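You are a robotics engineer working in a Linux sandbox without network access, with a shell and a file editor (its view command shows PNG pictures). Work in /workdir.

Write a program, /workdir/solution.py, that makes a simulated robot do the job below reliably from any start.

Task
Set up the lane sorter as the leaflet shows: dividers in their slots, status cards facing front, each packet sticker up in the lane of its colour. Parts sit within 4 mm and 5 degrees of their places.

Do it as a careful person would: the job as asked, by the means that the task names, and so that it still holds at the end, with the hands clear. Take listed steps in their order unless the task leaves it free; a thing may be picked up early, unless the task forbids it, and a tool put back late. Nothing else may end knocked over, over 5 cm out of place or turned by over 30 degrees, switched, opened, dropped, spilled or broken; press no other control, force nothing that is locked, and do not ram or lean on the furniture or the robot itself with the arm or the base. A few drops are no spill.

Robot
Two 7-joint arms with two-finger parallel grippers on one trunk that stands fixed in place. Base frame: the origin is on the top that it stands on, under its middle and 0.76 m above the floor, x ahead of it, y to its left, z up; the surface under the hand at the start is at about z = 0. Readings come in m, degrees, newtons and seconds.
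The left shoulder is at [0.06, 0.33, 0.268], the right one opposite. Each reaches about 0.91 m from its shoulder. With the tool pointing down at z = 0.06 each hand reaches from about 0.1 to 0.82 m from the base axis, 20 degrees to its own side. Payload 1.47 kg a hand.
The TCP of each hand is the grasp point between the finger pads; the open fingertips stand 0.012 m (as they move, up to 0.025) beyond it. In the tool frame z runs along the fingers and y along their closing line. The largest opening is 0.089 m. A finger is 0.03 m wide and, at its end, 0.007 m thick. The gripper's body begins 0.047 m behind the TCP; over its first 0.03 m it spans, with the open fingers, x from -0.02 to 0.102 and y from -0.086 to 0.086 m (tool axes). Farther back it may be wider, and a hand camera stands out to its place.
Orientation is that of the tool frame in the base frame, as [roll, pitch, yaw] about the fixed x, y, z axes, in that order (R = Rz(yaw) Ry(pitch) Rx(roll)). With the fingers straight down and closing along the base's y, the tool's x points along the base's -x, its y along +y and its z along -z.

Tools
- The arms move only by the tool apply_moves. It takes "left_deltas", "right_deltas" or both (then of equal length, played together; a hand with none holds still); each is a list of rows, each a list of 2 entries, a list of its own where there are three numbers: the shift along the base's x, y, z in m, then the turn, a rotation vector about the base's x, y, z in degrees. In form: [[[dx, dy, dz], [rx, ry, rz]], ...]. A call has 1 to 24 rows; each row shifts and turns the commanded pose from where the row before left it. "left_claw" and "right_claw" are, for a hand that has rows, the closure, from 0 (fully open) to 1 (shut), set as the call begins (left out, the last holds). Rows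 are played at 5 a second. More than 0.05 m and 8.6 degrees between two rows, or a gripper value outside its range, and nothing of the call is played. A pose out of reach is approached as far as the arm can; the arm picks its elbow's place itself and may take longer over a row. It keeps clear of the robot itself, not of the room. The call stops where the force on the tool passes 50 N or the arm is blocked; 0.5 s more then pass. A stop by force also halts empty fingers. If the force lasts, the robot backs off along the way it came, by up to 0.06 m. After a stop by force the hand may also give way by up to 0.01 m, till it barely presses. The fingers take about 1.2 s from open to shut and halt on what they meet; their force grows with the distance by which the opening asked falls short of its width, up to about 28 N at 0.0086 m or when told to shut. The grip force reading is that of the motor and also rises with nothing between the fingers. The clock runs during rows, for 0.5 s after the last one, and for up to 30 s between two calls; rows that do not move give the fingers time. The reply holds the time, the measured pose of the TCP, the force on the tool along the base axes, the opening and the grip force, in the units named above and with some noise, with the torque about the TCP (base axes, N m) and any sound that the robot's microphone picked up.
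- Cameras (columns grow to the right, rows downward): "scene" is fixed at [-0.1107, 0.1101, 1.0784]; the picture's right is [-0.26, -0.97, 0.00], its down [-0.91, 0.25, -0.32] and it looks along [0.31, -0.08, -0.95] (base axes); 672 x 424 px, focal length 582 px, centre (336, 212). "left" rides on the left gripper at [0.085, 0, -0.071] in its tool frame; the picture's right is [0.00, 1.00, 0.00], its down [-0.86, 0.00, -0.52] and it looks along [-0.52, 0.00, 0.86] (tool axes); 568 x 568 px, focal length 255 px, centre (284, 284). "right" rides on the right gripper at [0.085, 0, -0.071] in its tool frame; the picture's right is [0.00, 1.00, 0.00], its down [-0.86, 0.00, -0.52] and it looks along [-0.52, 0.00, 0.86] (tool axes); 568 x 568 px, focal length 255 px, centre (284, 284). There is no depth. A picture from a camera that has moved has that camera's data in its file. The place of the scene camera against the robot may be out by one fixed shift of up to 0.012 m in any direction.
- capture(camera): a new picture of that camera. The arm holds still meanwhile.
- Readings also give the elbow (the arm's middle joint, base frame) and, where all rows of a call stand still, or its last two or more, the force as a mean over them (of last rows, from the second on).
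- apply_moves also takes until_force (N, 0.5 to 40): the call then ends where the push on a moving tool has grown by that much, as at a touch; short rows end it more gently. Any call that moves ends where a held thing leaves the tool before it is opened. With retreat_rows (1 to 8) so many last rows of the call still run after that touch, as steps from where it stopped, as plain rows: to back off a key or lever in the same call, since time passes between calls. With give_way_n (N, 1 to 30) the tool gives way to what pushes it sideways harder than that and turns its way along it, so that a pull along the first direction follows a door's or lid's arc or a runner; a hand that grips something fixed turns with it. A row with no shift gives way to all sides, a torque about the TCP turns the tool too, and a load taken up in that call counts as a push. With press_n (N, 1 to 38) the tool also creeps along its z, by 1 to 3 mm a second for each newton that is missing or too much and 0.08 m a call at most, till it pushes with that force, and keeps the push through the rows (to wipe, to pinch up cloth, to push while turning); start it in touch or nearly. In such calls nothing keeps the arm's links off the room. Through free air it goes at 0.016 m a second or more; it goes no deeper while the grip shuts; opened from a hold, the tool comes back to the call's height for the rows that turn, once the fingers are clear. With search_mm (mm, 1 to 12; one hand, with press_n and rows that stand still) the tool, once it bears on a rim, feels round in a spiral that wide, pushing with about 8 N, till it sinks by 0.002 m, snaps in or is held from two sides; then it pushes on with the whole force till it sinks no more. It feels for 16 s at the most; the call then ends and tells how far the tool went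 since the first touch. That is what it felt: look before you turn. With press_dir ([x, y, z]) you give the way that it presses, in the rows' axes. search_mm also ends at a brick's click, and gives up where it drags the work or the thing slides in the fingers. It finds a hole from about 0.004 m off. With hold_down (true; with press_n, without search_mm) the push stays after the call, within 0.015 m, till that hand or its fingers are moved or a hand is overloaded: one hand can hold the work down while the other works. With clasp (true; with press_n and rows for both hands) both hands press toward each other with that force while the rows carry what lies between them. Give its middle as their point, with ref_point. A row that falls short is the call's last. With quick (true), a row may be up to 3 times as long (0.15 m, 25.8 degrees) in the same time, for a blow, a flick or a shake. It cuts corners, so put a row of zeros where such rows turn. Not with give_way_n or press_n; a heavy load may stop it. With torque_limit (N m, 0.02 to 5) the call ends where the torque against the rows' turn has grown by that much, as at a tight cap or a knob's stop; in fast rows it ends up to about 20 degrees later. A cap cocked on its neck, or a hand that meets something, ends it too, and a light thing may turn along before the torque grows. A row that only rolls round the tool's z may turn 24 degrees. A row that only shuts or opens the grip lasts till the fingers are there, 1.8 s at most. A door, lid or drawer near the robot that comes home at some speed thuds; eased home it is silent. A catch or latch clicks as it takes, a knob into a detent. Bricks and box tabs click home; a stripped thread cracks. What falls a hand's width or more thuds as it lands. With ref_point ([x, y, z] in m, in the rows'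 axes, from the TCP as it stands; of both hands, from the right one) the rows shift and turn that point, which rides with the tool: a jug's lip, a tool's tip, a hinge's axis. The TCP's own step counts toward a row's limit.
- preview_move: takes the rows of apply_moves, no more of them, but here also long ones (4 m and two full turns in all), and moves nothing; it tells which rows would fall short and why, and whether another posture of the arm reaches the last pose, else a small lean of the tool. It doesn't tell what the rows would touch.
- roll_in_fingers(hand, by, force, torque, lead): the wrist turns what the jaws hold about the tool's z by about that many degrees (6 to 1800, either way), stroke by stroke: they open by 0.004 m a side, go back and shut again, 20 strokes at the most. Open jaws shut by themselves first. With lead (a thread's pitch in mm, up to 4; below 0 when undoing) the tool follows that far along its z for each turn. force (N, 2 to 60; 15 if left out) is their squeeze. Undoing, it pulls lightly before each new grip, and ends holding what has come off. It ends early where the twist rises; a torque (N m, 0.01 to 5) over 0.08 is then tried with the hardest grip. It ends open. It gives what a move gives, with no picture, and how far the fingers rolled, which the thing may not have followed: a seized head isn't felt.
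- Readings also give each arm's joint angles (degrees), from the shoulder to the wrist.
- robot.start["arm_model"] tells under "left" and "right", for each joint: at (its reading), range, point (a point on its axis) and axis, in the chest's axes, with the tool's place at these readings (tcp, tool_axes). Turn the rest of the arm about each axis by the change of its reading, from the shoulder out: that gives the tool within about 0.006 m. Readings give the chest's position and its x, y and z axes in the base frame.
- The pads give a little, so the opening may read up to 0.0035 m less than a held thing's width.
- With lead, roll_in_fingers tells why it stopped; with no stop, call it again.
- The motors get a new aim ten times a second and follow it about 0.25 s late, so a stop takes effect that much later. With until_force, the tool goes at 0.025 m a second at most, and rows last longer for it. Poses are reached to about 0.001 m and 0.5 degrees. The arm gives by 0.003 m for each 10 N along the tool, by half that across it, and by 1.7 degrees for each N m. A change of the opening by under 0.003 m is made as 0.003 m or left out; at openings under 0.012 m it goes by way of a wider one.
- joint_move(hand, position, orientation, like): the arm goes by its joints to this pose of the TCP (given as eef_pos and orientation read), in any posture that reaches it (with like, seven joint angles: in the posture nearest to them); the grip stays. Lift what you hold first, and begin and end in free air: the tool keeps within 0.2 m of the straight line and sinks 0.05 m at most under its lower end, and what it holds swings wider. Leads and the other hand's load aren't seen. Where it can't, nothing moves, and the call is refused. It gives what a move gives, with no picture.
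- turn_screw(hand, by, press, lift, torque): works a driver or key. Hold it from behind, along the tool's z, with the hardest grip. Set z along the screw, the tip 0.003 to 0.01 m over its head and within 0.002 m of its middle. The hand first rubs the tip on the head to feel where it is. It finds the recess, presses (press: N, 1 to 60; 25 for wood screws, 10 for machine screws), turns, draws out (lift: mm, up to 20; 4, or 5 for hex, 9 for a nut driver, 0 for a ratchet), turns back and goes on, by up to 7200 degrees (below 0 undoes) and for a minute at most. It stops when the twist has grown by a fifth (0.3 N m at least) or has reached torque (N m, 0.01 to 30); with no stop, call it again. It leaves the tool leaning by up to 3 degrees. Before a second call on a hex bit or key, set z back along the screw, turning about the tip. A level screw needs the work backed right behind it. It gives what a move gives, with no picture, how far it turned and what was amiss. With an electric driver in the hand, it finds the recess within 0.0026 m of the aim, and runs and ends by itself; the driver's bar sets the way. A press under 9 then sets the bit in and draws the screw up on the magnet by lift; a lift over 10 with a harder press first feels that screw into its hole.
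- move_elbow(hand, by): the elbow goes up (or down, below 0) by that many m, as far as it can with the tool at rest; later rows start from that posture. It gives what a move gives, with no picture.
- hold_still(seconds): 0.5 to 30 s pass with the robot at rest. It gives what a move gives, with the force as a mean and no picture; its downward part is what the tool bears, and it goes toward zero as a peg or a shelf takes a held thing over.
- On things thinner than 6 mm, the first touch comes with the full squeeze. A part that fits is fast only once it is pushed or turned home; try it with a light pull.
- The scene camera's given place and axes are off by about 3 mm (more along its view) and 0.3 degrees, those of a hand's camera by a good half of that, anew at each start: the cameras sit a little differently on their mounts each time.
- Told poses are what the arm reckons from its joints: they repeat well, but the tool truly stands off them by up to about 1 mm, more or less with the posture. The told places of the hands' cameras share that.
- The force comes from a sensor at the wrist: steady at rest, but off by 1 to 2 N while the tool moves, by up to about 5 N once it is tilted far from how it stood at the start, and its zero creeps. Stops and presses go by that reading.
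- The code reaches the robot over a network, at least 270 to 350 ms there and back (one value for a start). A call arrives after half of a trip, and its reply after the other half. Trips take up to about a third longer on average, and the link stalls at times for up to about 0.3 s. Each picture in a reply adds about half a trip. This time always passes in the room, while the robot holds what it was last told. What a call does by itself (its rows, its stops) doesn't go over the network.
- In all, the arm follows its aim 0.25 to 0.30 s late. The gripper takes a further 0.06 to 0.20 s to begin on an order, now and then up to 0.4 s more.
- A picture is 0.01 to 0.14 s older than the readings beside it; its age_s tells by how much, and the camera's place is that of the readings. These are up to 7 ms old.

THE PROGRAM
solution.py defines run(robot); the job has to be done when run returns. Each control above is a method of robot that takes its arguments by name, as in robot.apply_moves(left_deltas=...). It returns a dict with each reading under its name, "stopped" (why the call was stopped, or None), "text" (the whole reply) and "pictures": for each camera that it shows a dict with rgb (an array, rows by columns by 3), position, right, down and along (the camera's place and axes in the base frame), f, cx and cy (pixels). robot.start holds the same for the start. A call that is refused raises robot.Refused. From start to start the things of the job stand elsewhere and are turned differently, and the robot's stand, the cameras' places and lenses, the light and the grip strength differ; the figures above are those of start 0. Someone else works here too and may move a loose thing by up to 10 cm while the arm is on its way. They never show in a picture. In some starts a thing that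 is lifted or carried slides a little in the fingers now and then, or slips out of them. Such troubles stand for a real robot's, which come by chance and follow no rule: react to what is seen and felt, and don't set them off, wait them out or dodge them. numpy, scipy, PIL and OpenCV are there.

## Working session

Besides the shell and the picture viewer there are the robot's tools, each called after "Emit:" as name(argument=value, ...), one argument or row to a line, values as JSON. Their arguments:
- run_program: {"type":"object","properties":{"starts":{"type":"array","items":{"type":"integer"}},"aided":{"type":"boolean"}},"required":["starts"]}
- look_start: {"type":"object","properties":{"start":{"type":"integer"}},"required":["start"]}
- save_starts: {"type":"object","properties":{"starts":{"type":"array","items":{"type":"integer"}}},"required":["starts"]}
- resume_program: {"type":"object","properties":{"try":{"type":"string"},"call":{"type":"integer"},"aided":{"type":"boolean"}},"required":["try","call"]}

Start 0 reads:
time_s: 0.0
left_eef_pos: [0.4164, 0.3109, 0.2628]
left_orientation: [-180.0, 0.0, -179.9]
left_force: [0.0, 0.0, 0.0]
left_wrist_torque: [0.0, 0.0, 0.0]
left_finger_gap: 0.0887
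left_grasp_force: 0.2
left_joint angles: [63.6, -38.2, -48.3, 132.3, -28.3, 77.0, -150.9]
left_elbow: [0.0268, 0.4849, 0.5199]
right_eef_pos: [0.378, -0.0999, 0.3157]
right_orientation: [180.0, -0.1, -179.9]
right_force: [0.0, 0.0, 0.0]
right_wrist_torque: [0.0, 0.0, 0.0]
right_finger_gap: 0.0887
right_grasp_force: 0.1
right_joint angles: [53.7, -17.4, -15.2, 119.6, -4.6, 77.3, -140.0]
right_elbow: [0.0481, -0.3699, 0.5632]
chest position: [0.0, 0.0, 0.2682]
chest axes: [[1.0, -0.0002, 0.0], [0.0002, 1.0, 0.0], [0.0, 0.0, 1.0]]
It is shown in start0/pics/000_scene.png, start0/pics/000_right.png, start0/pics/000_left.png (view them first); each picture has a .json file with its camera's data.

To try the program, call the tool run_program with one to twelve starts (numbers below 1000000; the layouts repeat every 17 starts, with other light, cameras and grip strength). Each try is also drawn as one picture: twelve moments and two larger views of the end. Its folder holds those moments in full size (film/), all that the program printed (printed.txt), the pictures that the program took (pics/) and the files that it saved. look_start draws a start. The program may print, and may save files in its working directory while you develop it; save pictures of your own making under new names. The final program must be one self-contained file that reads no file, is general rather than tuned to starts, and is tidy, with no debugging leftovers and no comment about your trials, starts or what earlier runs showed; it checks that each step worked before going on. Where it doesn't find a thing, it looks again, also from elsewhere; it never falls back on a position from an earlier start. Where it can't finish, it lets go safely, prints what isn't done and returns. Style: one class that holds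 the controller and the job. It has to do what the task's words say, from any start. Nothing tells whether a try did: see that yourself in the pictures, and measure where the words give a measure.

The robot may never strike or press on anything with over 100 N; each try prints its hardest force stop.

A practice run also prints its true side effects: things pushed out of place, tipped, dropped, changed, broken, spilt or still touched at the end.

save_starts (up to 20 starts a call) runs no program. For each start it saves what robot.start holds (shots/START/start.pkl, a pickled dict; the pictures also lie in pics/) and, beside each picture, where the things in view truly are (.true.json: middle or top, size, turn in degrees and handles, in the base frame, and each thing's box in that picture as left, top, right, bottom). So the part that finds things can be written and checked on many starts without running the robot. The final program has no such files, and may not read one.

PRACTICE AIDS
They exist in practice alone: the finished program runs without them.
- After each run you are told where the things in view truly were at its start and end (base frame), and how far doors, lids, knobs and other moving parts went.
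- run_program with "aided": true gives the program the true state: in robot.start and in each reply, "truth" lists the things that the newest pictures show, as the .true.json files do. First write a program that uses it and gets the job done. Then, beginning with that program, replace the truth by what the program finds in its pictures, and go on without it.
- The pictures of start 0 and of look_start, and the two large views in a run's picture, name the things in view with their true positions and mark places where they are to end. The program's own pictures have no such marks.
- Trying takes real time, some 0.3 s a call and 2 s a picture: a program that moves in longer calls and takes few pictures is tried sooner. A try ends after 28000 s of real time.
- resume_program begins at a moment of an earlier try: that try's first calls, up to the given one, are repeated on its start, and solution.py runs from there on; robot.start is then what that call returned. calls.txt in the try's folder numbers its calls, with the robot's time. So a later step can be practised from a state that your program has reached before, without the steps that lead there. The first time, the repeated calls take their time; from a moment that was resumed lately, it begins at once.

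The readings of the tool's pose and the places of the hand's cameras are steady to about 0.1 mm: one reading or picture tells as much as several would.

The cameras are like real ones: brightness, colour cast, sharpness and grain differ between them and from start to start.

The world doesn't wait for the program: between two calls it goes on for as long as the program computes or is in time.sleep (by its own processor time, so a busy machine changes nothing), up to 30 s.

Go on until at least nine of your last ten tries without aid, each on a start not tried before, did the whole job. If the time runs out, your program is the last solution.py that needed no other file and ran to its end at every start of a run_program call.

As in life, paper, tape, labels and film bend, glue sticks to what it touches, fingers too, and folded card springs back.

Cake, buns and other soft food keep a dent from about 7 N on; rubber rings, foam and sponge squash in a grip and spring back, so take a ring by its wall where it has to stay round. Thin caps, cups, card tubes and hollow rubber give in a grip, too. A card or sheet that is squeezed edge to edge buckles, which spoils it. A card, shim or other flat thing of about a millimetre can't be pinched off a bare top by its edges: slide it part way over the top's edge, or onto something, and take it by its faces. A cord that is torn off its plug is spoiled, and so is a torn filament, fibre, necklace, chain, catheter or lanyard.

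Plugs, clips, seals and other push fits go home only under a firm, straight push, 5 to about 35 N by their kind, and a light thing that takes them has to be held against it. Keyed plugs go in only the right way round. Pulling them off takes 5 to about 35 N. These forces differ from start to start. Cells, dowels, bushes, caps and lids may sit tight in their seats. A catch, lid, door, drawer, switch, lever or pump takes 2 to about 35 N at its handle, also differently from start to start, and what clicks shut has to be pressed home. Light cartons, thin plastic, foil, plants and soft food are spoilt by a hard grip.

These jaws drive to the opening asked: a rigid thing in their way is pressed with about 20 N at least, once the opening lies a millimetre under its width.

```bash
cd /workdir; ls -laR . | head -50; for f in start0/pics/*.json; do echo $f; cat $f; echo; done; nproc; free -g; python3 -V; python3 -c "import cv2, scipy, numpy; print(cv2.__version__, scipy.__version__, numpy.__version__)"; pip list 2>/dev/null
```

```text
.:
total 16
drwxr-xr-x  4 agent agent 4096 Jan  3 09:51 .
drwxr-xr-x 22 root  root  4096 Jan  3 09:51 ..
drwxr-xr-x  2 agent agent 4096 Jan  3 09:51 pics
drwxr-xr-x  3 agent agent 4096 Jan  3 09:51 start0

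./pics:
total 8
drwxr-xr-x 2 agent agent 4096 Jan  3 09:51 .
drwxr-xr-x 4 agent agent 4096 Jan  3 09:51 ..

./start0:
total 12
drwxr-xr-x 3 agent agent 4096 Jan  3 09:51 .
drwxr-xr-x 4 agent agent 4096 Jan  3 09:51 ..
drwxr-xr-x 2 agent agent 4096 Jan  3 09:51 pics

./start0/pics:
total 1312
drwxr-xr-x 2 agent agent   4096 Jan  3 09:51 .
drwxr-xr-x 3 agent agent   4096 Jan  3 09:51 ..
-rw-r--r-- 1 agent agent    190 Jan  1  1970 000_left.json
-rw-r--r-- 1 agent agent 436166 Jan  1  1970 000_left.png
-rw-r--r-- 1 agent agent    198 Jan  1  1970 000_right.json
-rw-r--r-- 1 agent agent 456715 Jan  1  1970 000_right.png
-rw-r--r-- 1 agent agent    200 Jan  1  1970 000_scene.json
-rw-r--r-- 1 agent agent 425501 Jan  1  1970 000_scene.png
start0/pics/000_left.json
{"position": [0.3311, 0.31, 0.3345], "right": [-0.0009, 1.0, 0.0], "down": [0.8563, 0.0007, 0.5165], "along": [0.5165, 0.0004, -0.8563], "f": 254.9, "cx": 284.0, "cy": 284.0, "age_s": 0.027}
start0/pics/000_right.json
{"position": [0.2923, -0.0984, 0.3866], "right": [-0.0002, 1.0, -0.0002], "down": [0.8568, 0.0004, 0.5157], "along": [0.5157, -0.0001, -0.8568], "f": 254.9, "cx": 284.0, "cy": 284.0, "age_s": 0.024}
start0/pics/000_scene.json
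{"position": [-0.1107, 0.1101, 1.0784], "right": [-0.2589, -0.9659, 0.0], "down": [-0.9142, 0.2451, -0.3227], "along": [0.3117, -0.0836, -0.9465], "f": 582.5, "cx": 336.0, "cy": 212.0, "age_s": 0.029}
2
               total        used        free      shared  buff/cache   available
Mem:               3           0           3           0           0           3
Swap:              0           0           0
Python 3.13.15
4.12.0 1.16.1 2.3.5
```

View /workdir/start0/pics/000_scene.png

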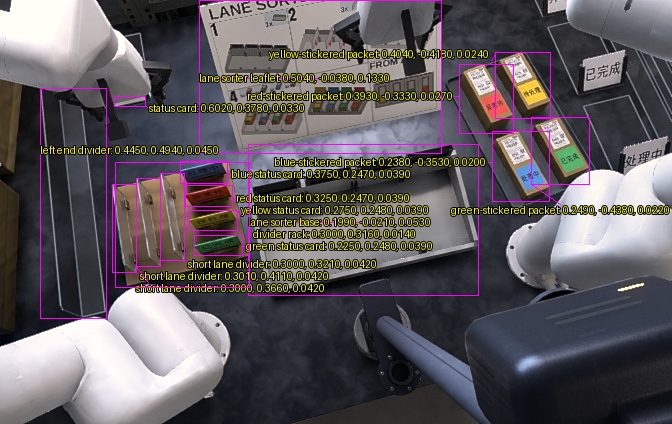

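View /workdir/start0/pics/000_right.png

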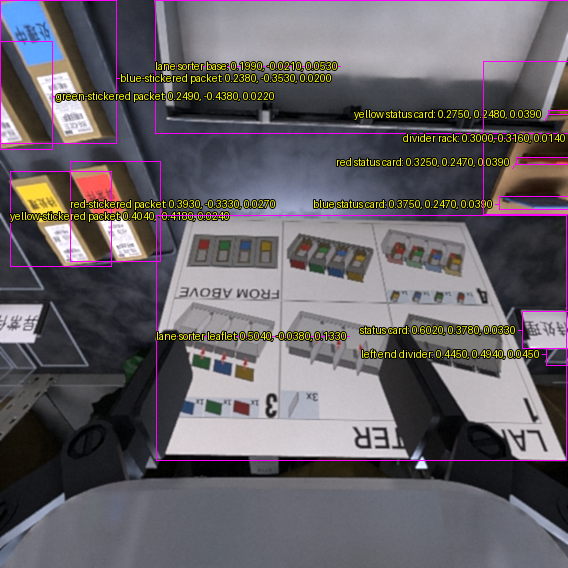

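View /workdir/start0/pics/000_left.png

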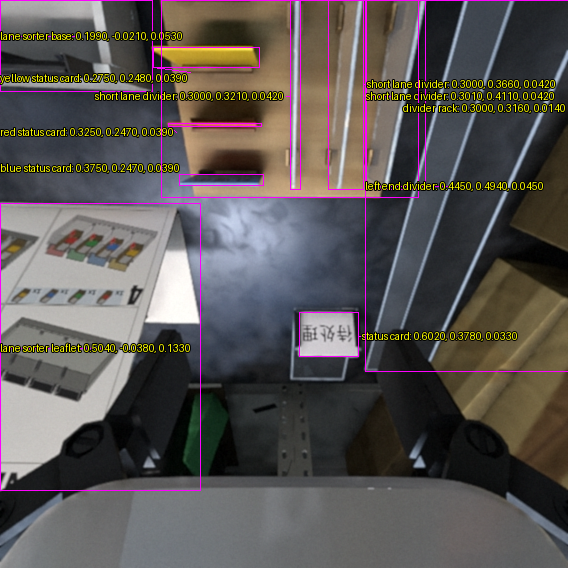

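Emit:
save_starts(
  starts=[0,1,2,3,4,5,6,7,8,9,10,11,12,13,14,15,16],
)

```text
shots/0: start.pkl, pics/000_scene.true.json, pics/000_right.true.json, pics/000_left.true.json
shots/1: start.pkl, pics/000_scene.true.json, pics/000_right.true.json, pics/000_left.true.json
shots/2: start.pkl, pics/000_scene.true.json, pics/000_right.true.json, pics/000_left.true.json
shots/3: start.pkl, pics/000_scene.true.json, pics/000_right.true.json, pics/000_left.true.json
shots/4: start.pkl, pics/000_scene.true.json, pics/000_right.true.json, pics/000_left.true.json
shots/5: start.pkl, pics/000_scene.true.json, pics/000_right.true.json, pics/000_left.true.json
shots/6: start.pkl, pics/000_scene.true.json, pics/000_right.true.json, pics/000_left.true.json
shots/7: start.pkl, pics/000_scene.true.json, pics/000_right.true.json, pics/000_left.true.json
shots/8: start.pkl, pics/000_scene.true.json, pics/000_right.true.json, pics/000_left.true.json
shots/9: start.pkl, pics/000_scene.true.json, pics/000_right.true.json, pics/000_left.true.json
start 10: the simulator could not run this start; take another
shots/11: start.pkl, pics/000_scene.true.json, pics/000_right.true.json, pics/000_left.true.json
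shots/12: start.pkl, pics/000_scene.true.json, pics/000_right.true.json, pics/000_left.true.json
shots/13: start.pkl, pics/000_scene.true.json, pics/000_right.true.json, pics/000_left.true.json
shots/14: start.pkl, pics/000_scene.true.json, pics/000_right.true.json, pics/000_left.true.json
shots/15: start.pkl, pics/000_scene.true.json, pics/000_right.true.json, pics/000_left.true.json
shots/16: start.pkl, pics/000_scene.true.json, pics/000_right.true.json, pics/000_left.true.json
```

Emit:
look_start(
  start=1,
)

```text
time_s: 0.0
left_eef_pos: [0.3472, 0.1808, 0.3298]
left_orientation: [-180.0, 0.0, -180.0]
left_force: [0.0, 0.0, 0.0]
left_wrist_torque: [0.0, 0.0, 0.0]
left_finger_gap: 0.0889
left_grasp_force: 0.1
left_joint angles: [61.9, -34.4, -25.2, 127.8, -14.0, 84.2, -137.8]
left_elbow: [0.0201, 0.452, 0.5368]
right_eef_pos: [0.4317, -0.1668, 0.2653]
right_orientation: [179.9, 0.3, -179.8]
right_force: [0.0, 0.0, 0.0]
right_wrist_torque: [0.0, 0.0, 0.0]
right_finger_gap: 0.0889
right_grasp_force: 0.1
right_joint angles: [82.6, -23.4, -51.2, 124.5, -19.1, 71.4, -140.2]
right_elbow: [0.0892, -0.4209, 0.5499]
chest position: [0.0, -0.0001, 0.268]
chest axes: [[1.0, -0.0002, 0.0], [0.0002, 1.0, 0.0], [0.0, 0.0, 1.0]]
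pictures: runs/002_start1/pics/000_scene.png, runs/002_start1/pics/000_right.png, runs/002_start1/pics/000_left.png
```

```bash
cd /workdir; ls -R shots/0; cat shots/0/pics/000_scene.true.json; echo; python3 -c "
import pickle
s=pickle.load(open('shots/0/start.pkl','rb'))
for k,v in s.items():
    if k=='pictures':
        for c,p in v.items(): print(c,{kk:(vv if kk!='rgb' else vv.shape) for kk,vv in p.items()})
    else: print(k,':',v)
"
```

```text
shots/0:
pics
start.pkl

shots/0/pics:
000_left.json
000_left.png
000_left.true.json
000_right.json
000_right.png
000_right.true.json
000_scene.json
000_scene.png
000_scene.true.json
{"time_s": 0.0, "things": [{"name": "lane sorter base", "centre": [0.199, -0.021, 0.053], "size": [0.396, 0.178, 0.105], "yaw": -92.0, "tilt": 0, "foot_top_z": [0.0, 0.105], "box": [248, 144, 478, 295]}, {"name": "short lane divider", "centre": [0.301, 0.411, 0.042], "size": [0.003, 0.158, 0.065], "yaw": -90.0, "tilt": 0, "foot_top_z": [0.009, 0.074], "box": [112, 184, 136, 272]}, {"name": "short lane divider", "centre": [0.3, 0.366, 0.042], "size": [0.003, 0.158, 0.065], "yaw": -90.0, "tilt": 0, "foot_top_z": [0.009, 0.074], "box": [136, 178, 160, 266]}, {"name": "short lane divider", "centre": [0.3, 0.321, 0.042], "size": [0.003, 0.158, 0.065], "yaw": -90.0, "tilt": 0, "foot_top_z": [0.009, 0.074], "box": [160, 173, 184, 260]}, {"name": "yellow status card", "centre": [0.275, 0.248, 0.039], "size": [0.078, 0.002, 0.06], "yaw": -90.0, "tilt": 0, "foot_top_z": [0.009, 0.069], "box": [189, 210, 237, 230]}, {"name": "blue status card", "centre": [0.375, 0.247, 0.039], "size": [0.078, 0.002, 0.06], "yaw": -90.0, "tilt": 0, "foot_top_z": [0.009, 0.069], "box": [180, 161, 227, 183]}, {"name": "green status card", "centre": [0.225, 0.248, 0.039], "size":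 [0.078, 0.002, 0.06], "yaw": -90.0, "tilt": 0, "foot_top_z": [0.009, 0.069], "box": [194, 235, 242, 255]}, {"name": "red status card", "centre": [0.325, 0.247, 0.039], "size": [0.078, 0.002, 0.06], "yaw": -90.0, "tilt": 0, "foot_top_z": [0.009, 0.069], "box": [185, 185, 232, 206]}, {"name": "yellow-stickered packet", "centre": [0.404, -0.418, 0.024], "size": [0.052, 0.124, 0.04], "yaw": -83.0, "tilt": 0, "foot_top_z": [0.004, 0.044], "box": [495, 52, 550, 118]}, {"name": "blue-stickered packet", "centre": [0.238, -0.353, 0.02], "size": [0.05, 0.13, 0.031], "yaw": -83.0, "tilt": 0, "foot_top_z": [0.004, 0.035], "box": [492, 131, 549, 201]}, {"name": "green-stickered packet", "centre": [0.249, -0.438, 0.022], "size": [0.054, 0.12, 0.035], "yaw": -83.0, "tilt": 0, "foot_top_z": [0.004, 0.039], "box": [531, 117, 589, 184]}, {"name": "red-stickered packet", "centre": [0.393, -0.333, 0.027], "size": [0.048, 0.126, 0.046], "yaw": -83.0, "tilt": 0, "foot_top_z": [0.004, 0.05], "box": [459, 64, 513, 133]}, {"name": "lane sorter leaflet", "centre": [0.504, -0.038, 0.133], "size": [0.42, 0.193, 0.265], "yaw": -92.0, "tilt": 0, "foot_top_z": [0.0, 0.265], "box": [199, 0, 441, 153]}, {"name": "divider rack", "centre": [0.3, 0.316, 0.014], "size": [0.23, 0.2, 0.027], "yaw": -90.0, "tilt": 0, "foot_top_z": [0.0, 0.027], "box": [115, 162, 249, 287]}, {"name": "status card", "centre": [0.602, 0.378, 0.033], "size": [0.09, 0.068, 0.001], "yaw": -91.0, "tilt": 52, "foot_top_z": [0.006, 0.06], "box": [114, 96, 145, 106]}, {"name": "left end divider", "centre": [0.445, 0.494, 0.045], "size": [0.045, 0.56, 0.09], "yaw": -91.0, "tilt": 0, "foot_top_z": [0.0, 0.09], "box": [40, 88, 106, 318]}]}
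stopped : None
text : time_s: 0.0
left_eef_pos: [0.4164, 0.3109, 0.2628]
left_orientation: [-180.0, 0.0, -179.9]
left_force: [0.0, 0.0, 0.0]
left_wrist_torque: [0.0, 0.0, 0.0]
left_finger_gap: 0.0887
left_grasp_force: 0.2
left_joint angles: [63.6, -38.2, -48.3, 132.3, -28.3, 77.0, -150.9]
left_elbow: [0.0268, 0.4849, 0.5199]
right_eef_pos: [0.378, -0.0999, 0.3157]
right_orientation: [180.0, -0.1, -179.9]
right_force: [0.0, 0.0, 0.0]
right_wrist_torque: [0.0, 0.0, 0.0]
right_finger_gap: 0.0887
right_grasp_force: 0.1
right_joint angles: [53.7, -17.4, -15.2, 119.6, -4.6, 77.3, -140.0]
right_elbow: [0.0481, -0.3699, 0.5632]
chest position: [0.0, 0.0, 0.2682]
chest axes: [[1.0, -0.0002, 0.0], [0.0002, 1.0, 0.0], [0.0, 0.0, 1.0]]
time_s : 0.0
left_eef_pos : [0.4164, 0.3109, 0.2628]
left_orientation : [-180.0, 0.0, -179.9]
left_force : [0.0, 0.0, 0.0]
left_wrist_torque : [0.0, 0.0, 0.0]
left_finger_gap : 0.0887
left_grasp_force : 0.2
left_joint angles : [63.6, -38.2, -48.3, 132.3, -28.3, 77.0, -150.9]
left_elbow : [0.0268, 0.4849, 0.5199]
right_eef_pos : [0.378, -0.0999, 0.3157]
right_orientation : [180.0, -0.1, -179.9]
right_force : [0.0, 0.0, 0.0]
right_wrist_torque : [0.0, 0.0, 0.0]
right_finger_gap : 0.0887
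right_grasp_force : 0.1
right_joint angles : [53.7, -17.4, -15.2, 119.6, -4.6, 77.3, -140.0]
right_elbow : [0.0481, -0.3699, 0.5632]
chest position : [0.0, 0.0, 0.2682]
chest axes : [[1.0, -0.0002, 0.0], [0.0002, 1.0, 0.0], [0.0, 0.0, 1.0]]
scene {'position': array([-0.1107,  0.1101,  1.0784]), 'right': array([-0.2589, -0.9659,  0.    ]), 'down': array([-0.9142,  0.2451, -0.3227]), 'along': array([ 0.3117, -0.0836, -0.9465]), 'f': 582.5, 'cx': 336.0, 'cy': 212.0, 'age_s': 0.029, 'rgb': (424, 672, 3)}
right {'position': array([ 0.2923, -0.0984,  0.3866]), 'right': array([-2.e-04,  1.e+00, -2.e-04]), 'down': array([8.568e-01, 4.000e-04, 5.157e-01]), 'along': array([ 5.157e-01, -1.000e-04, -8.568e-01]), 'f': 254.9, 'cx': 284.0, 'cy': 284.0, 'age_s': 0.024, 'rgb': (568, 568, 3)}
left {'position': array([0.3311, 0.31  , 0.3345]), 'right': array([-9.e-04,  1.e+00,  0.e+00]), 'down': array([8.563e-01, 7.000e-04, 5.165e-01]), 'along': array([ 5.165e-01,  4.000e-04, -8.563e-01]), 'f': 254.9, 'cx': 284.0, 'cy': 284.0, 'age_s': 0.027, 'rgb': (568, 568, 3)}
arm_model : {'left': {'at': [63.59, -38.18, -48.34, 132.27, -28.28, 77.0, -150.87], 'range': [[-175.0, 175.0], [-116.0, 118.0], [-175.0, 175.0], [-3.0, 181.0], [-175.0, 175.0], [-95.0, 178.0], [-175.0, 175.0]], 'point': [[0.06, 0.33, 0.0], [0.06, 0.33, 0.0], [-0.0206, 0.4922, 0.2303], [0.0268, 0.4851, 0.2519], [0.3498, 0.3478, 0.2415], [0.3498, 0.3478, 0.2415], [0.4163, 0.3109, 0.1445]], 'axis': [[0.0, 0.0, -1.0], [0.8956, 0.4448, 0.0], [0.275, -0.5537, -0.786], [0.3342, 0.8216, -0.4618], [-0.8521, 0.4728, 0.2246], [0.4852, 0.8744, -0.0002], [-0.0002, 0.0003, 1.0]], 'slides': [False, False, False, False, False, False, False], 'tcp': [0.4163, 0.3109, -0.0053], 'tool_axes': [[-1.0, -0.0018, -0.0002], [-0.0018, 1.0, -0.0003], [0.0002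, -0.0003, -1.0]]}, 'right': {'at': [53.65, -17.43, -15.22, 119.61, -4.62, 77.34, -139.95], 'range': [[-175.0, 175.0], [-116.0, 118.0], [-175.0, 175.0], [-3.0, 181.0], [-175.0, 175.0], [-95.0, 178.0], [-175.0, 175.0]], 'point': [[0.06, -0.33, 0.0], [0.06, -0.33, 0.0], [0.008, -0.4007, 0.2796], [0.0477, -0.3699, 0.2948], [0.3203, -0.1485, 0.2947], [0.3203, -0.1485, 0.2947], [0.3783, -0.0996, 0.1976]], 'axis': [[0.0, 0.0, 1.0], [-0.8054, 0.5927, 0.0], [-0.1775, -0.2412, 0.9541], [-0.6287, 0.7737, 0.0786], [0.746, 0.6285, -0.2202], [-0.6443, 0.7647, 0.0001], [-0.0009, -0.0006, -1.0]], 'slides': [False, False, False, False, False, False, False], 'tcp': [0.3782, -0.0996, 0.0478], 'tool_axes': [[-1.0, -0.0012, 0.0009], [-0.0012, 1.0, -0.0006], [-0.0009, -0.0006, -1.0]]}}
```

View /workdir/runs/002_start1/pics/000_scene.png

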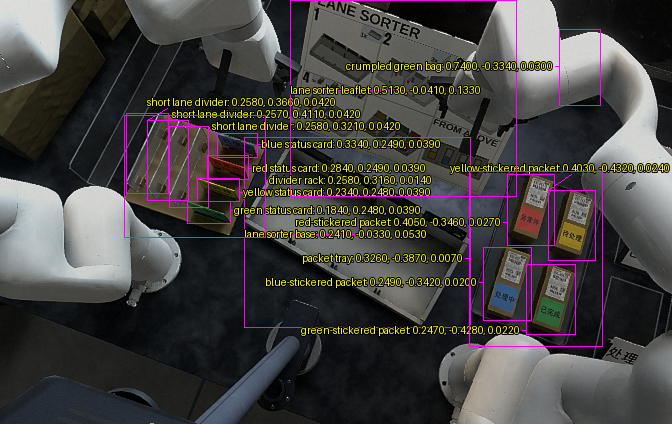

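```bash
cd /workdir; mkdir -p view; python3 -c "
from PIL import Image
im=Image.open('shots/0/pics/000_scene.png'); im.resize((672*2,424*2),Image.LANCZOS).save('view/s0.png')
ims=[Image.open(f'shots/{i}/pics/000_scene.png') for i in [1,2,3,4,5,6]]
W=Image.new('RGB',(672*2,424*3))
for k,im in enumerate(ims): W.paste(im,((k%2)*672,(k//2)*424))
W.save('view/m1.png')
"
python3 - <<'E'
import json,glob
for i in range(17):
    try:
        th={}
        for c in ['scene','left','right']:
            t=json.load(open(f'/workdir/shots/{i}/pics/000_{c}.true.json'))
            for x in t['things']: th[(x['name'],tuple(x['centre']))]=x
    except: continue
    print('start',i, json.load(open(f'/workdir/shots/{i}/pics/000_scene.json'))['position'])
    s=''
    for k,x in th.items():
        n=x['name']
        if any(w in n for w in ['base','leaflet','rack','tray']): print('   ',n,x['centre'],x['size'],x['yaw'])
E
```

```text
start 0 [-0.1107, 0.1101, 1.0784]
    lane sorter base [0.199, -0.021, 0.053] [0.396, 0.178, 0.105] -92.0
    lane sorter leaflet [0.504, -0.038, 0.133] [0.42, 0.193, 0.265] -92.0
    divider rack [0.3, 0.316, 0.014] [0.23, 0.2, 0.027] -90.0
start 1 [-0.0398, -0.1017, 1.1332]
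    lane sorter base [0.241, -0.033, 0.053] [0.396, 0.178, 0.105] -101.0
    lane sorter leaflet [0.513, -0.041, 0.133] [0.42, 0.193, 0.265] -93.0
    packet tray [0.326, -0.387, 0.007] [0.19, 0.31, 0.014] -91.0
    divider rack [0.258, 0.316, 0.014] [0.23, 0.2, 0.027] -89.0
start 2 [0.0084, 0.794, 0.4444]
    lane sorter base [0.278, -0.149, 0.053] [0.396, 0.178, 0.105] -83.0
    lane sorter leaflet [0.526, -0.121, 0.133] [0.42, 0.193, 0.265] -95.0
    packet tray [0.377, -0.483, 0.007] [0.19, 0.31, 0.014] -87.0
    divider rack [0.272, 0.213, 0.014] [0.23, 0.2, 0.027] -91.0
start 3 [0.0014, 0.0065, 1.1197]
    lane sorter base [0.314, 0.071, 0.053] [0.396, 0.178, 0.105] -85.0
    lane sorter leaflet [0.549, 0.065, 0.133] [0.42, 0.193, 0.265] -88.0
    divider rack [0.34, 0.41, 0.014] [0.23, 0.2, 0.027] -90.0
start 4 [-0.0461, 0.1126, 1.0806]
    lane sorter base [0.259, -0.1, 0.053] [0.396, 0.178, 0.105] -81.0
    divider rack [0.38, 0.263, 0.014] [0.23, 0.2, 0.027] -91.0
    lane sorter leaflet [0.571, -0.093, 0.133] [0.42, 0.193, 0.265] -92.0
    packet tray [0.407, -0.428, 0.007] [0.19, 0.31, 0.014] -90.0
start 5 [-0.1151, 1.1784, 0.6856]
    lane sorter base [0.359, 0.014, 0.053] [0.396, 0.178, 0.105] -98.0
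    divider rack [0.34, 0.36, 0.014] [0.23, 0.2, 0.027] -90.0
    lane sorter leaflet [0.598, 0.031, 0.133] [0.42, 0.193, 0.265] -90.0
start 6 [-0.0455, -0.0666, 1.1155]
    lane sorter base [0.209, -0.049, 0.053] [0.396, 0.178, 0.105] -85.0
    lane sorter leaflet [0.522, -0.031, 0.133] [0.42, 0.193, 0.265] -89.0
    divider rack [0.29, 0.31, 0.014] [0.23, 0.2, 0.027] -90.0
start 7 [-0.087, -0.0013, 0.7815]
    lane sorter base [0.364, -0.039, 0.053] [0.396, 0.178, 0.105] -95.0
    divider rack [0.34, 0.31, 0.014] [0.23, 0.2, 0.027] -90.0
    lane sorter leaflet [0.581, -0.03, 0.133] [0.42, 0.193, 0.265] -90.0
start 8 [-0.1036, 0.0788, 1.4468]
    lane sorter base [0.265, 0.018, 0.053] [0.396, 0.178, 0.105] -136.0
    lane sorter leaflet [0.593, 0.002, 0.133] [0.42, 0.193, 0.265] -91.0
    divider rack [0.34, 0.368, 0.014] [0.23, 0.2, 0.027] -90.0
    packet tray [0.332, -0.341, 0.007] [0.19, 0.31, 0.014] -89.0
start 9 [-0.0369, 0.1265, 1.0956]
    lane sorter base [0.271, 0.013, 0.053] [0.396, 0.178, 0.105] 123.0
    divider rack [0.34, 0.36, 0.014] [0.23, 0.2, 0.027] -90.0
    lane sorter leaflet [0.581, 0.035, 0.133] [0.42, 0.193, 0.265] -87.0
start 11 [-0.1266, 0.0047, 1.0906]
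    lane sorter base [0.232, -0.04, 0.053] [0.396, 0.178, 0.105] -63.0
    lane sorter leaflet [0.531, -0.023, 0.133] [0.42, 0.193, 0.265] -88.0
    divider rack [0.29, 0.31, 0.014] [0.23, 0.2, 0.027] -90.0
start 12 [-0.0908, -0.0112, 0.7788]
    lane sorter base [0.276, -0.091, 0.053] [0.396, 0.178, 0.105] -98.0
    lane sorter leaflet [0.58, -0.069, 0.133] [0.42, 0.193, 0.265] -92.0
    divider rack [0.34, 0.26, 0.014] [0.23, 0.2, 0.027] -90.0
    packet tray [0.338, -0.43, 0.007] [0.19, 0.31, 0.014] -97.0
start 13 [-0.0142, 0.1785, 1.1326]
    lane sorter base [0.199, 0.01, 0.053] [0.396, 0.178, 0.105] 99.0
    lane sorter leaflet [0.513, 0.001, 0.133] [0.42, 0.193, 0.265] -101.0
    divider rack [0.34, 0.36, 0.014] [0.23, 0.2, 0.027] -90.0
start 14 [-0.0313, 0.0617, 1.1267]
    lane sorter base [0.26, -0.043, 0.053] [0.396, 0.178, 0.105] 104.0
    lane sorter leaflet [0.529, -0.006, 0.133] [0.42, 0.193, 0.265] -94.0
    divider rack [0.29, 0.31, 0.014] [0.23, 0.2, 0.027] -90.0
    packet tray [0.379, -0.389, 0.007] [0.19, 0.31, 0.014] -89.0
start 15 [-0.0059, 0.7552, 0.7996]
    lane sorter base [0.224, 0.056, 0.053] [0.396, 0.178, 0.105] -109.0
    lane sorter leaflet [0.539, 0.055, 0.133] [0.42, 0.193, 0.265] -90.0
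    divider rack [0.323, 0.409, 0.014] [0.23, 0.2, 0.027] -89.0
start 16 [-0.0335, 0.0705, 1.1197]
    lane sorter base [0.223, 0.013, 0.053] [0.396, 0.178, 0.105] -67.0
    lane sorter leaflet [0.576, 0.007, 0.133] [0.42, 0.193, 0.265] -83.0
    divider rack [0.34, 0.36, 0.014] [0.23, 0.2, 0.027] -90.0
    packet tray [0.389, -0.34, 0.007] [0.19, 0.31, 0.014] -92.0
```

View /workdir/view/s0.png

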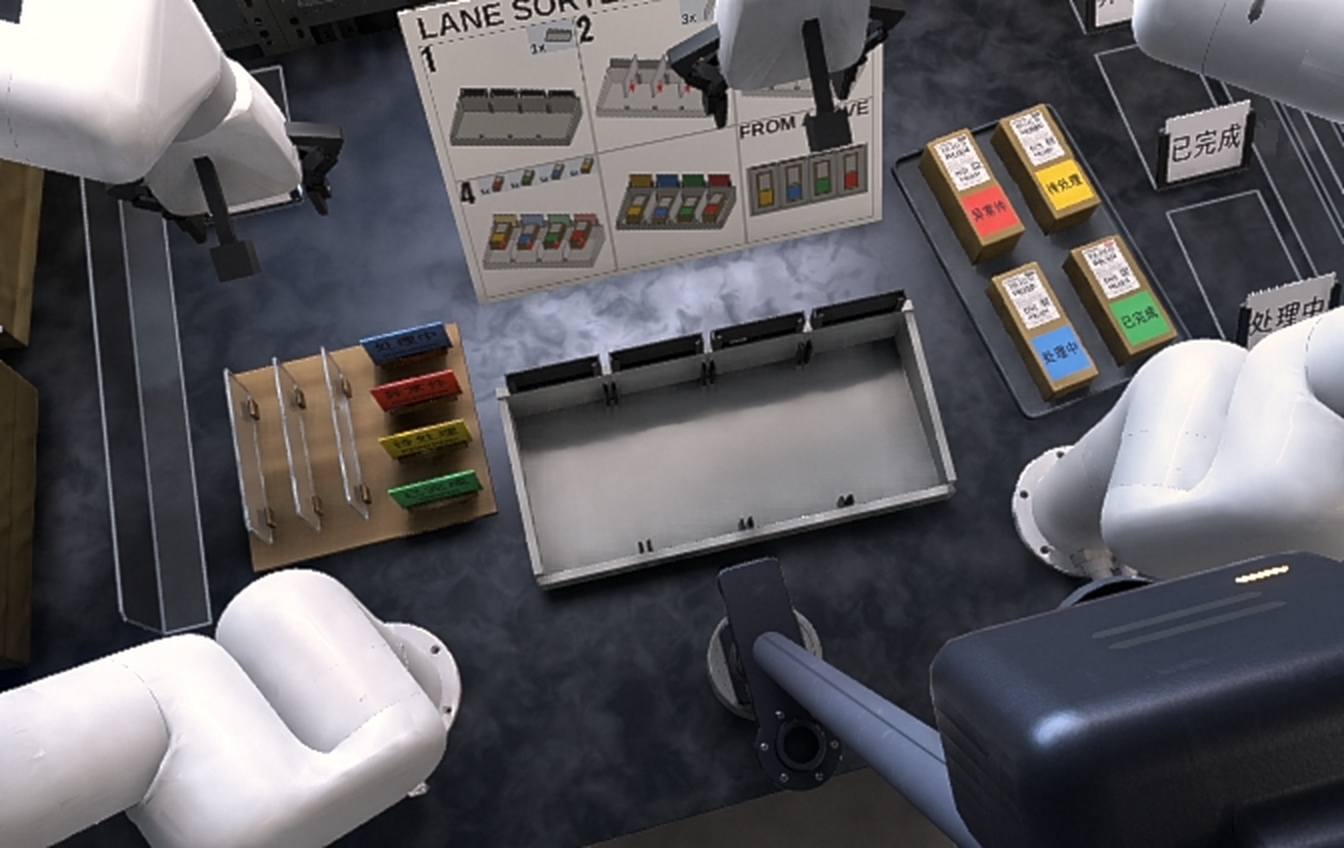

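View /workdir/view/m1.png

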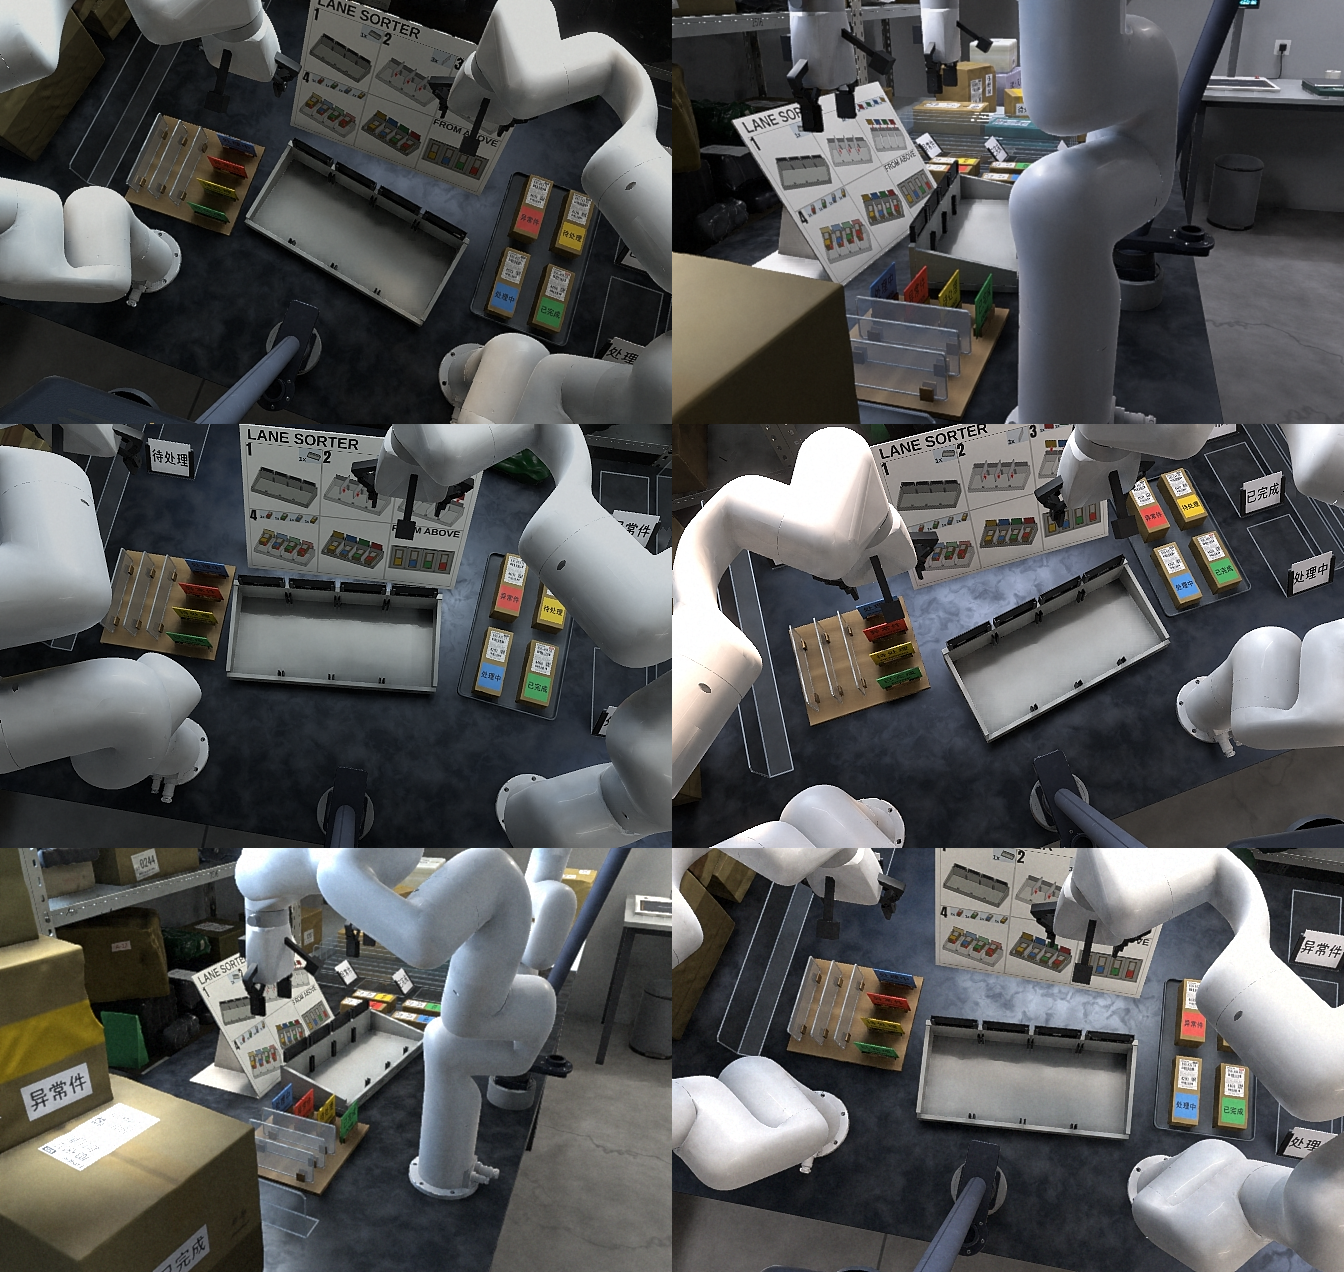

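```bash
cd /workdir; python3 -c "
from PIL import Image
for nm,L in [('m2',[7,8,9,11,12,13]),('m3',[14,15,16])]:
    ims=[Image.open(f'shots/{i}/pics/000_scene.png') for i in L]
    W=Image.new('RGB',(672*2,424*((len(L)+1)//2)))
    for k,im in enumerate(ims): W.paste(im,((k%2)*672,(k//2)*424))
    W.save(f'view/{nm}.png')
"
python3 - <<'E'
import json,glob
for i in range(17):
    try:
        th={}
        for c in ['scene','left','right']:
            t=json.load(open(f'/workdir/shots/{i}/pics/000_{c}.true.json'))
            for x in t['things']: th[(x['name'],tuple(x['centre']))]=x
    except: continue
    print('start',i)
    for k,x in sorted(th.items()):
        n=x['name']
        if not any(w in n for w in ['base','leaflet','rack','tray']): print('   ',n,x['centre'],x['size'],x['yaw'], {a:b for a,b in x.items() if a not in ('name','centre','size','yaw','box','foot_top_z','tilt')} or '')
    if i>2: break
E
```

```text
start 0
    blue status card [0.375, 0.247, 0.039] [0.078, 0.002, 0.06] -90.0 
    blue-stickered packet [0.238, -0.353, 0.02] [0.05, 0.13, 0.031] -83.0 
    green status card [0.225, 0.248, 0.039] [0.078, 0.002, 0.06] -90.0 
    green-stickered packet [0.249, -0.438, 0.022] [0.054, 0.12, 0.035] -83.0 
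    left end divider [0.445, 0.494, 0.045] [0.045, 0.56, 0.09] -91.0 
    red status card [0.325, 0.247, 0.039] [0.078, 0.002, 0.06] -90.0 
    red-stickered packet [0.393, -0.333, 0.027] [0.048, 0.126, 0.046] -83.0 
    short lane divider [0.3, 0.321, 0.042] [0.003, 0.158, 0.065] -90.0 
    short lane divider [0.3, 0.366, 0.042] [0.003, 0.158, 0.065] -90.0 
    short lane divider [0.301, 0.411, 0.042] [0.003, 0.158, 0.065] -90.0 
    status card [0.602, 0.378, 0.033] [0.09, 0.068, 0.001] -91.0 
    yellow status card [0.275, 0.248, 0.039] [0.078, 0.002, 0.06] -90.0 
    yellow-stickered packet [0.404, -0.418, 0.024] [0.052, 0.124, 0.04] -83.0 
start 1
    blue status card [0.334, 0.249, 0.039] [0.078, 0.002, 0.06] -89.0 
    blue-stickered packet [0.249, -0.342, 0.02] [0.05, 0.13, 0.031] -91.0 
    crumpled green bag [0.74, -0.334, 0.03] [0.19, 0.112, 0.06] -104.0 
    green status card [0.184, 0.248, 0.039] [0.078, 0.002, 0.06] -89.0 
    green-stickered packet [0.247, -0.428, 0.022] [0.054, 0.12, 0.035] -91.0 
    red status card [0.284, 0.249, 0.039] [0.078, 0.002, 0.06] -89.0 
    red-stickered packet [0.405, -0.346, 0.027] [0.048, 0.126, 0.046] -91.0 
    short lane divider [0.257, 0.411, 0.042] [0.003, 0.158, 0.065] -89.0 
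    short lane divider [0.258, 0.321, 0.042] [0.003, 0.158, 0.065] -89.0 
    short lane divider [0.258, 0.366, 0.042] [0.003, 0.158, 0.065] -89.0 
    yellow status card [0.234, 0.248, 0.039] [0.078, 0.002, 0.06] -89.0 
    yellow-stickered packet [0.403, -0.432, 0.024] [0.052, 0.124, 0.04] -91.0 
start 2
    blue status card [0.346, 0.144, 0.039] [0.078, 0.002, 0.06] -91.0 
    blue-stickered packet [0.297, -0.444, 0.02] [0.05, 0.13, 0.031] -87.0 
    green status card [0.196, 0.146, 0.039] [0.078, 0.002, 0.06] -91.0 
    green-stickered packet [0.301, -0.53, 0.022] [0.054, 0.12, 0.035] -87.0 
    red status card [0.296, 0.144, 0.039] [0.078, 0.002, 0.06] -91.0 
    red-stickered packet [0.452, -0.436, 0.027] [0.048, 0.126, 0.046] -87.0 
    short lane divider [0.272, 0.218, 0.042] [0.003, 0.158, 0.065] -91.0 
    short lane divider [0.273, 0.263, 0.042] [0.003, 0.158, 0.065] -91.0 
    short lane divider [0.273, 0.308, 0.042] [0.003, 0.158, 0.065] -91.0 
    status card [0.602, 0.279, 0.033] [0.09, 0.068, 0.001] -91.0 
    yellow status card [0.246, 0.145, 0.039] [0.078, 0.002, 0.06] -91.0 
    yellow-stickered packet [0.457, -0.522, 0.024] [0.052, 0.124, 0.04] -87.0 
start 3
    blue status card [0.415, 0.342, 0.039] [0.078, 0.002, 0.06] -90.0 
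    blue-stickered packet [0.318, -0.235, 0.02] [0.05, 0.13, 0.031] -97.0 
    green status card [0.265, 0.342, 0.039] [0.078, 0.002, 0.06] -90.0 
    green-stickered packet [0.308, -0.321, 0.022] [0.054, 0.12, 0.035] -97.0 
    left end divider [0.495, 0.594, 0.045] [0.045, 0.56, 0.09] -91.0 
    red status card [0.365, 0.342, 0.039] [0.078, 0.002, 0.06] -90.0 
    red-stickered packet [0.473, -0.254, 0.027] [0.048, 0.126, 0.046] -97.0 
    short lane divider [0.34, 0.415, 0.042] [0.003, 0.158, 0.065] -90.0 
    short lane divider [0.34, 0.46, 0.042] [0.003, 0.158, 0.065] -90.0 
    short lane divider [0.34, 0.505, 0.042] [0.003, 0.158, 0.065] -90.0 
    status card [0.652, 0.479, 0.033] [0.09, 0.068, 0.001] -91.0 
    yellow status card [0.315, 0.342, 0.039] [0.078, 0.002, 0.06] -90.0 
    yellow-stickered packet [0.462, -0.339, 0.024] [0.052, 0.124, 0.04] -97.0 
```

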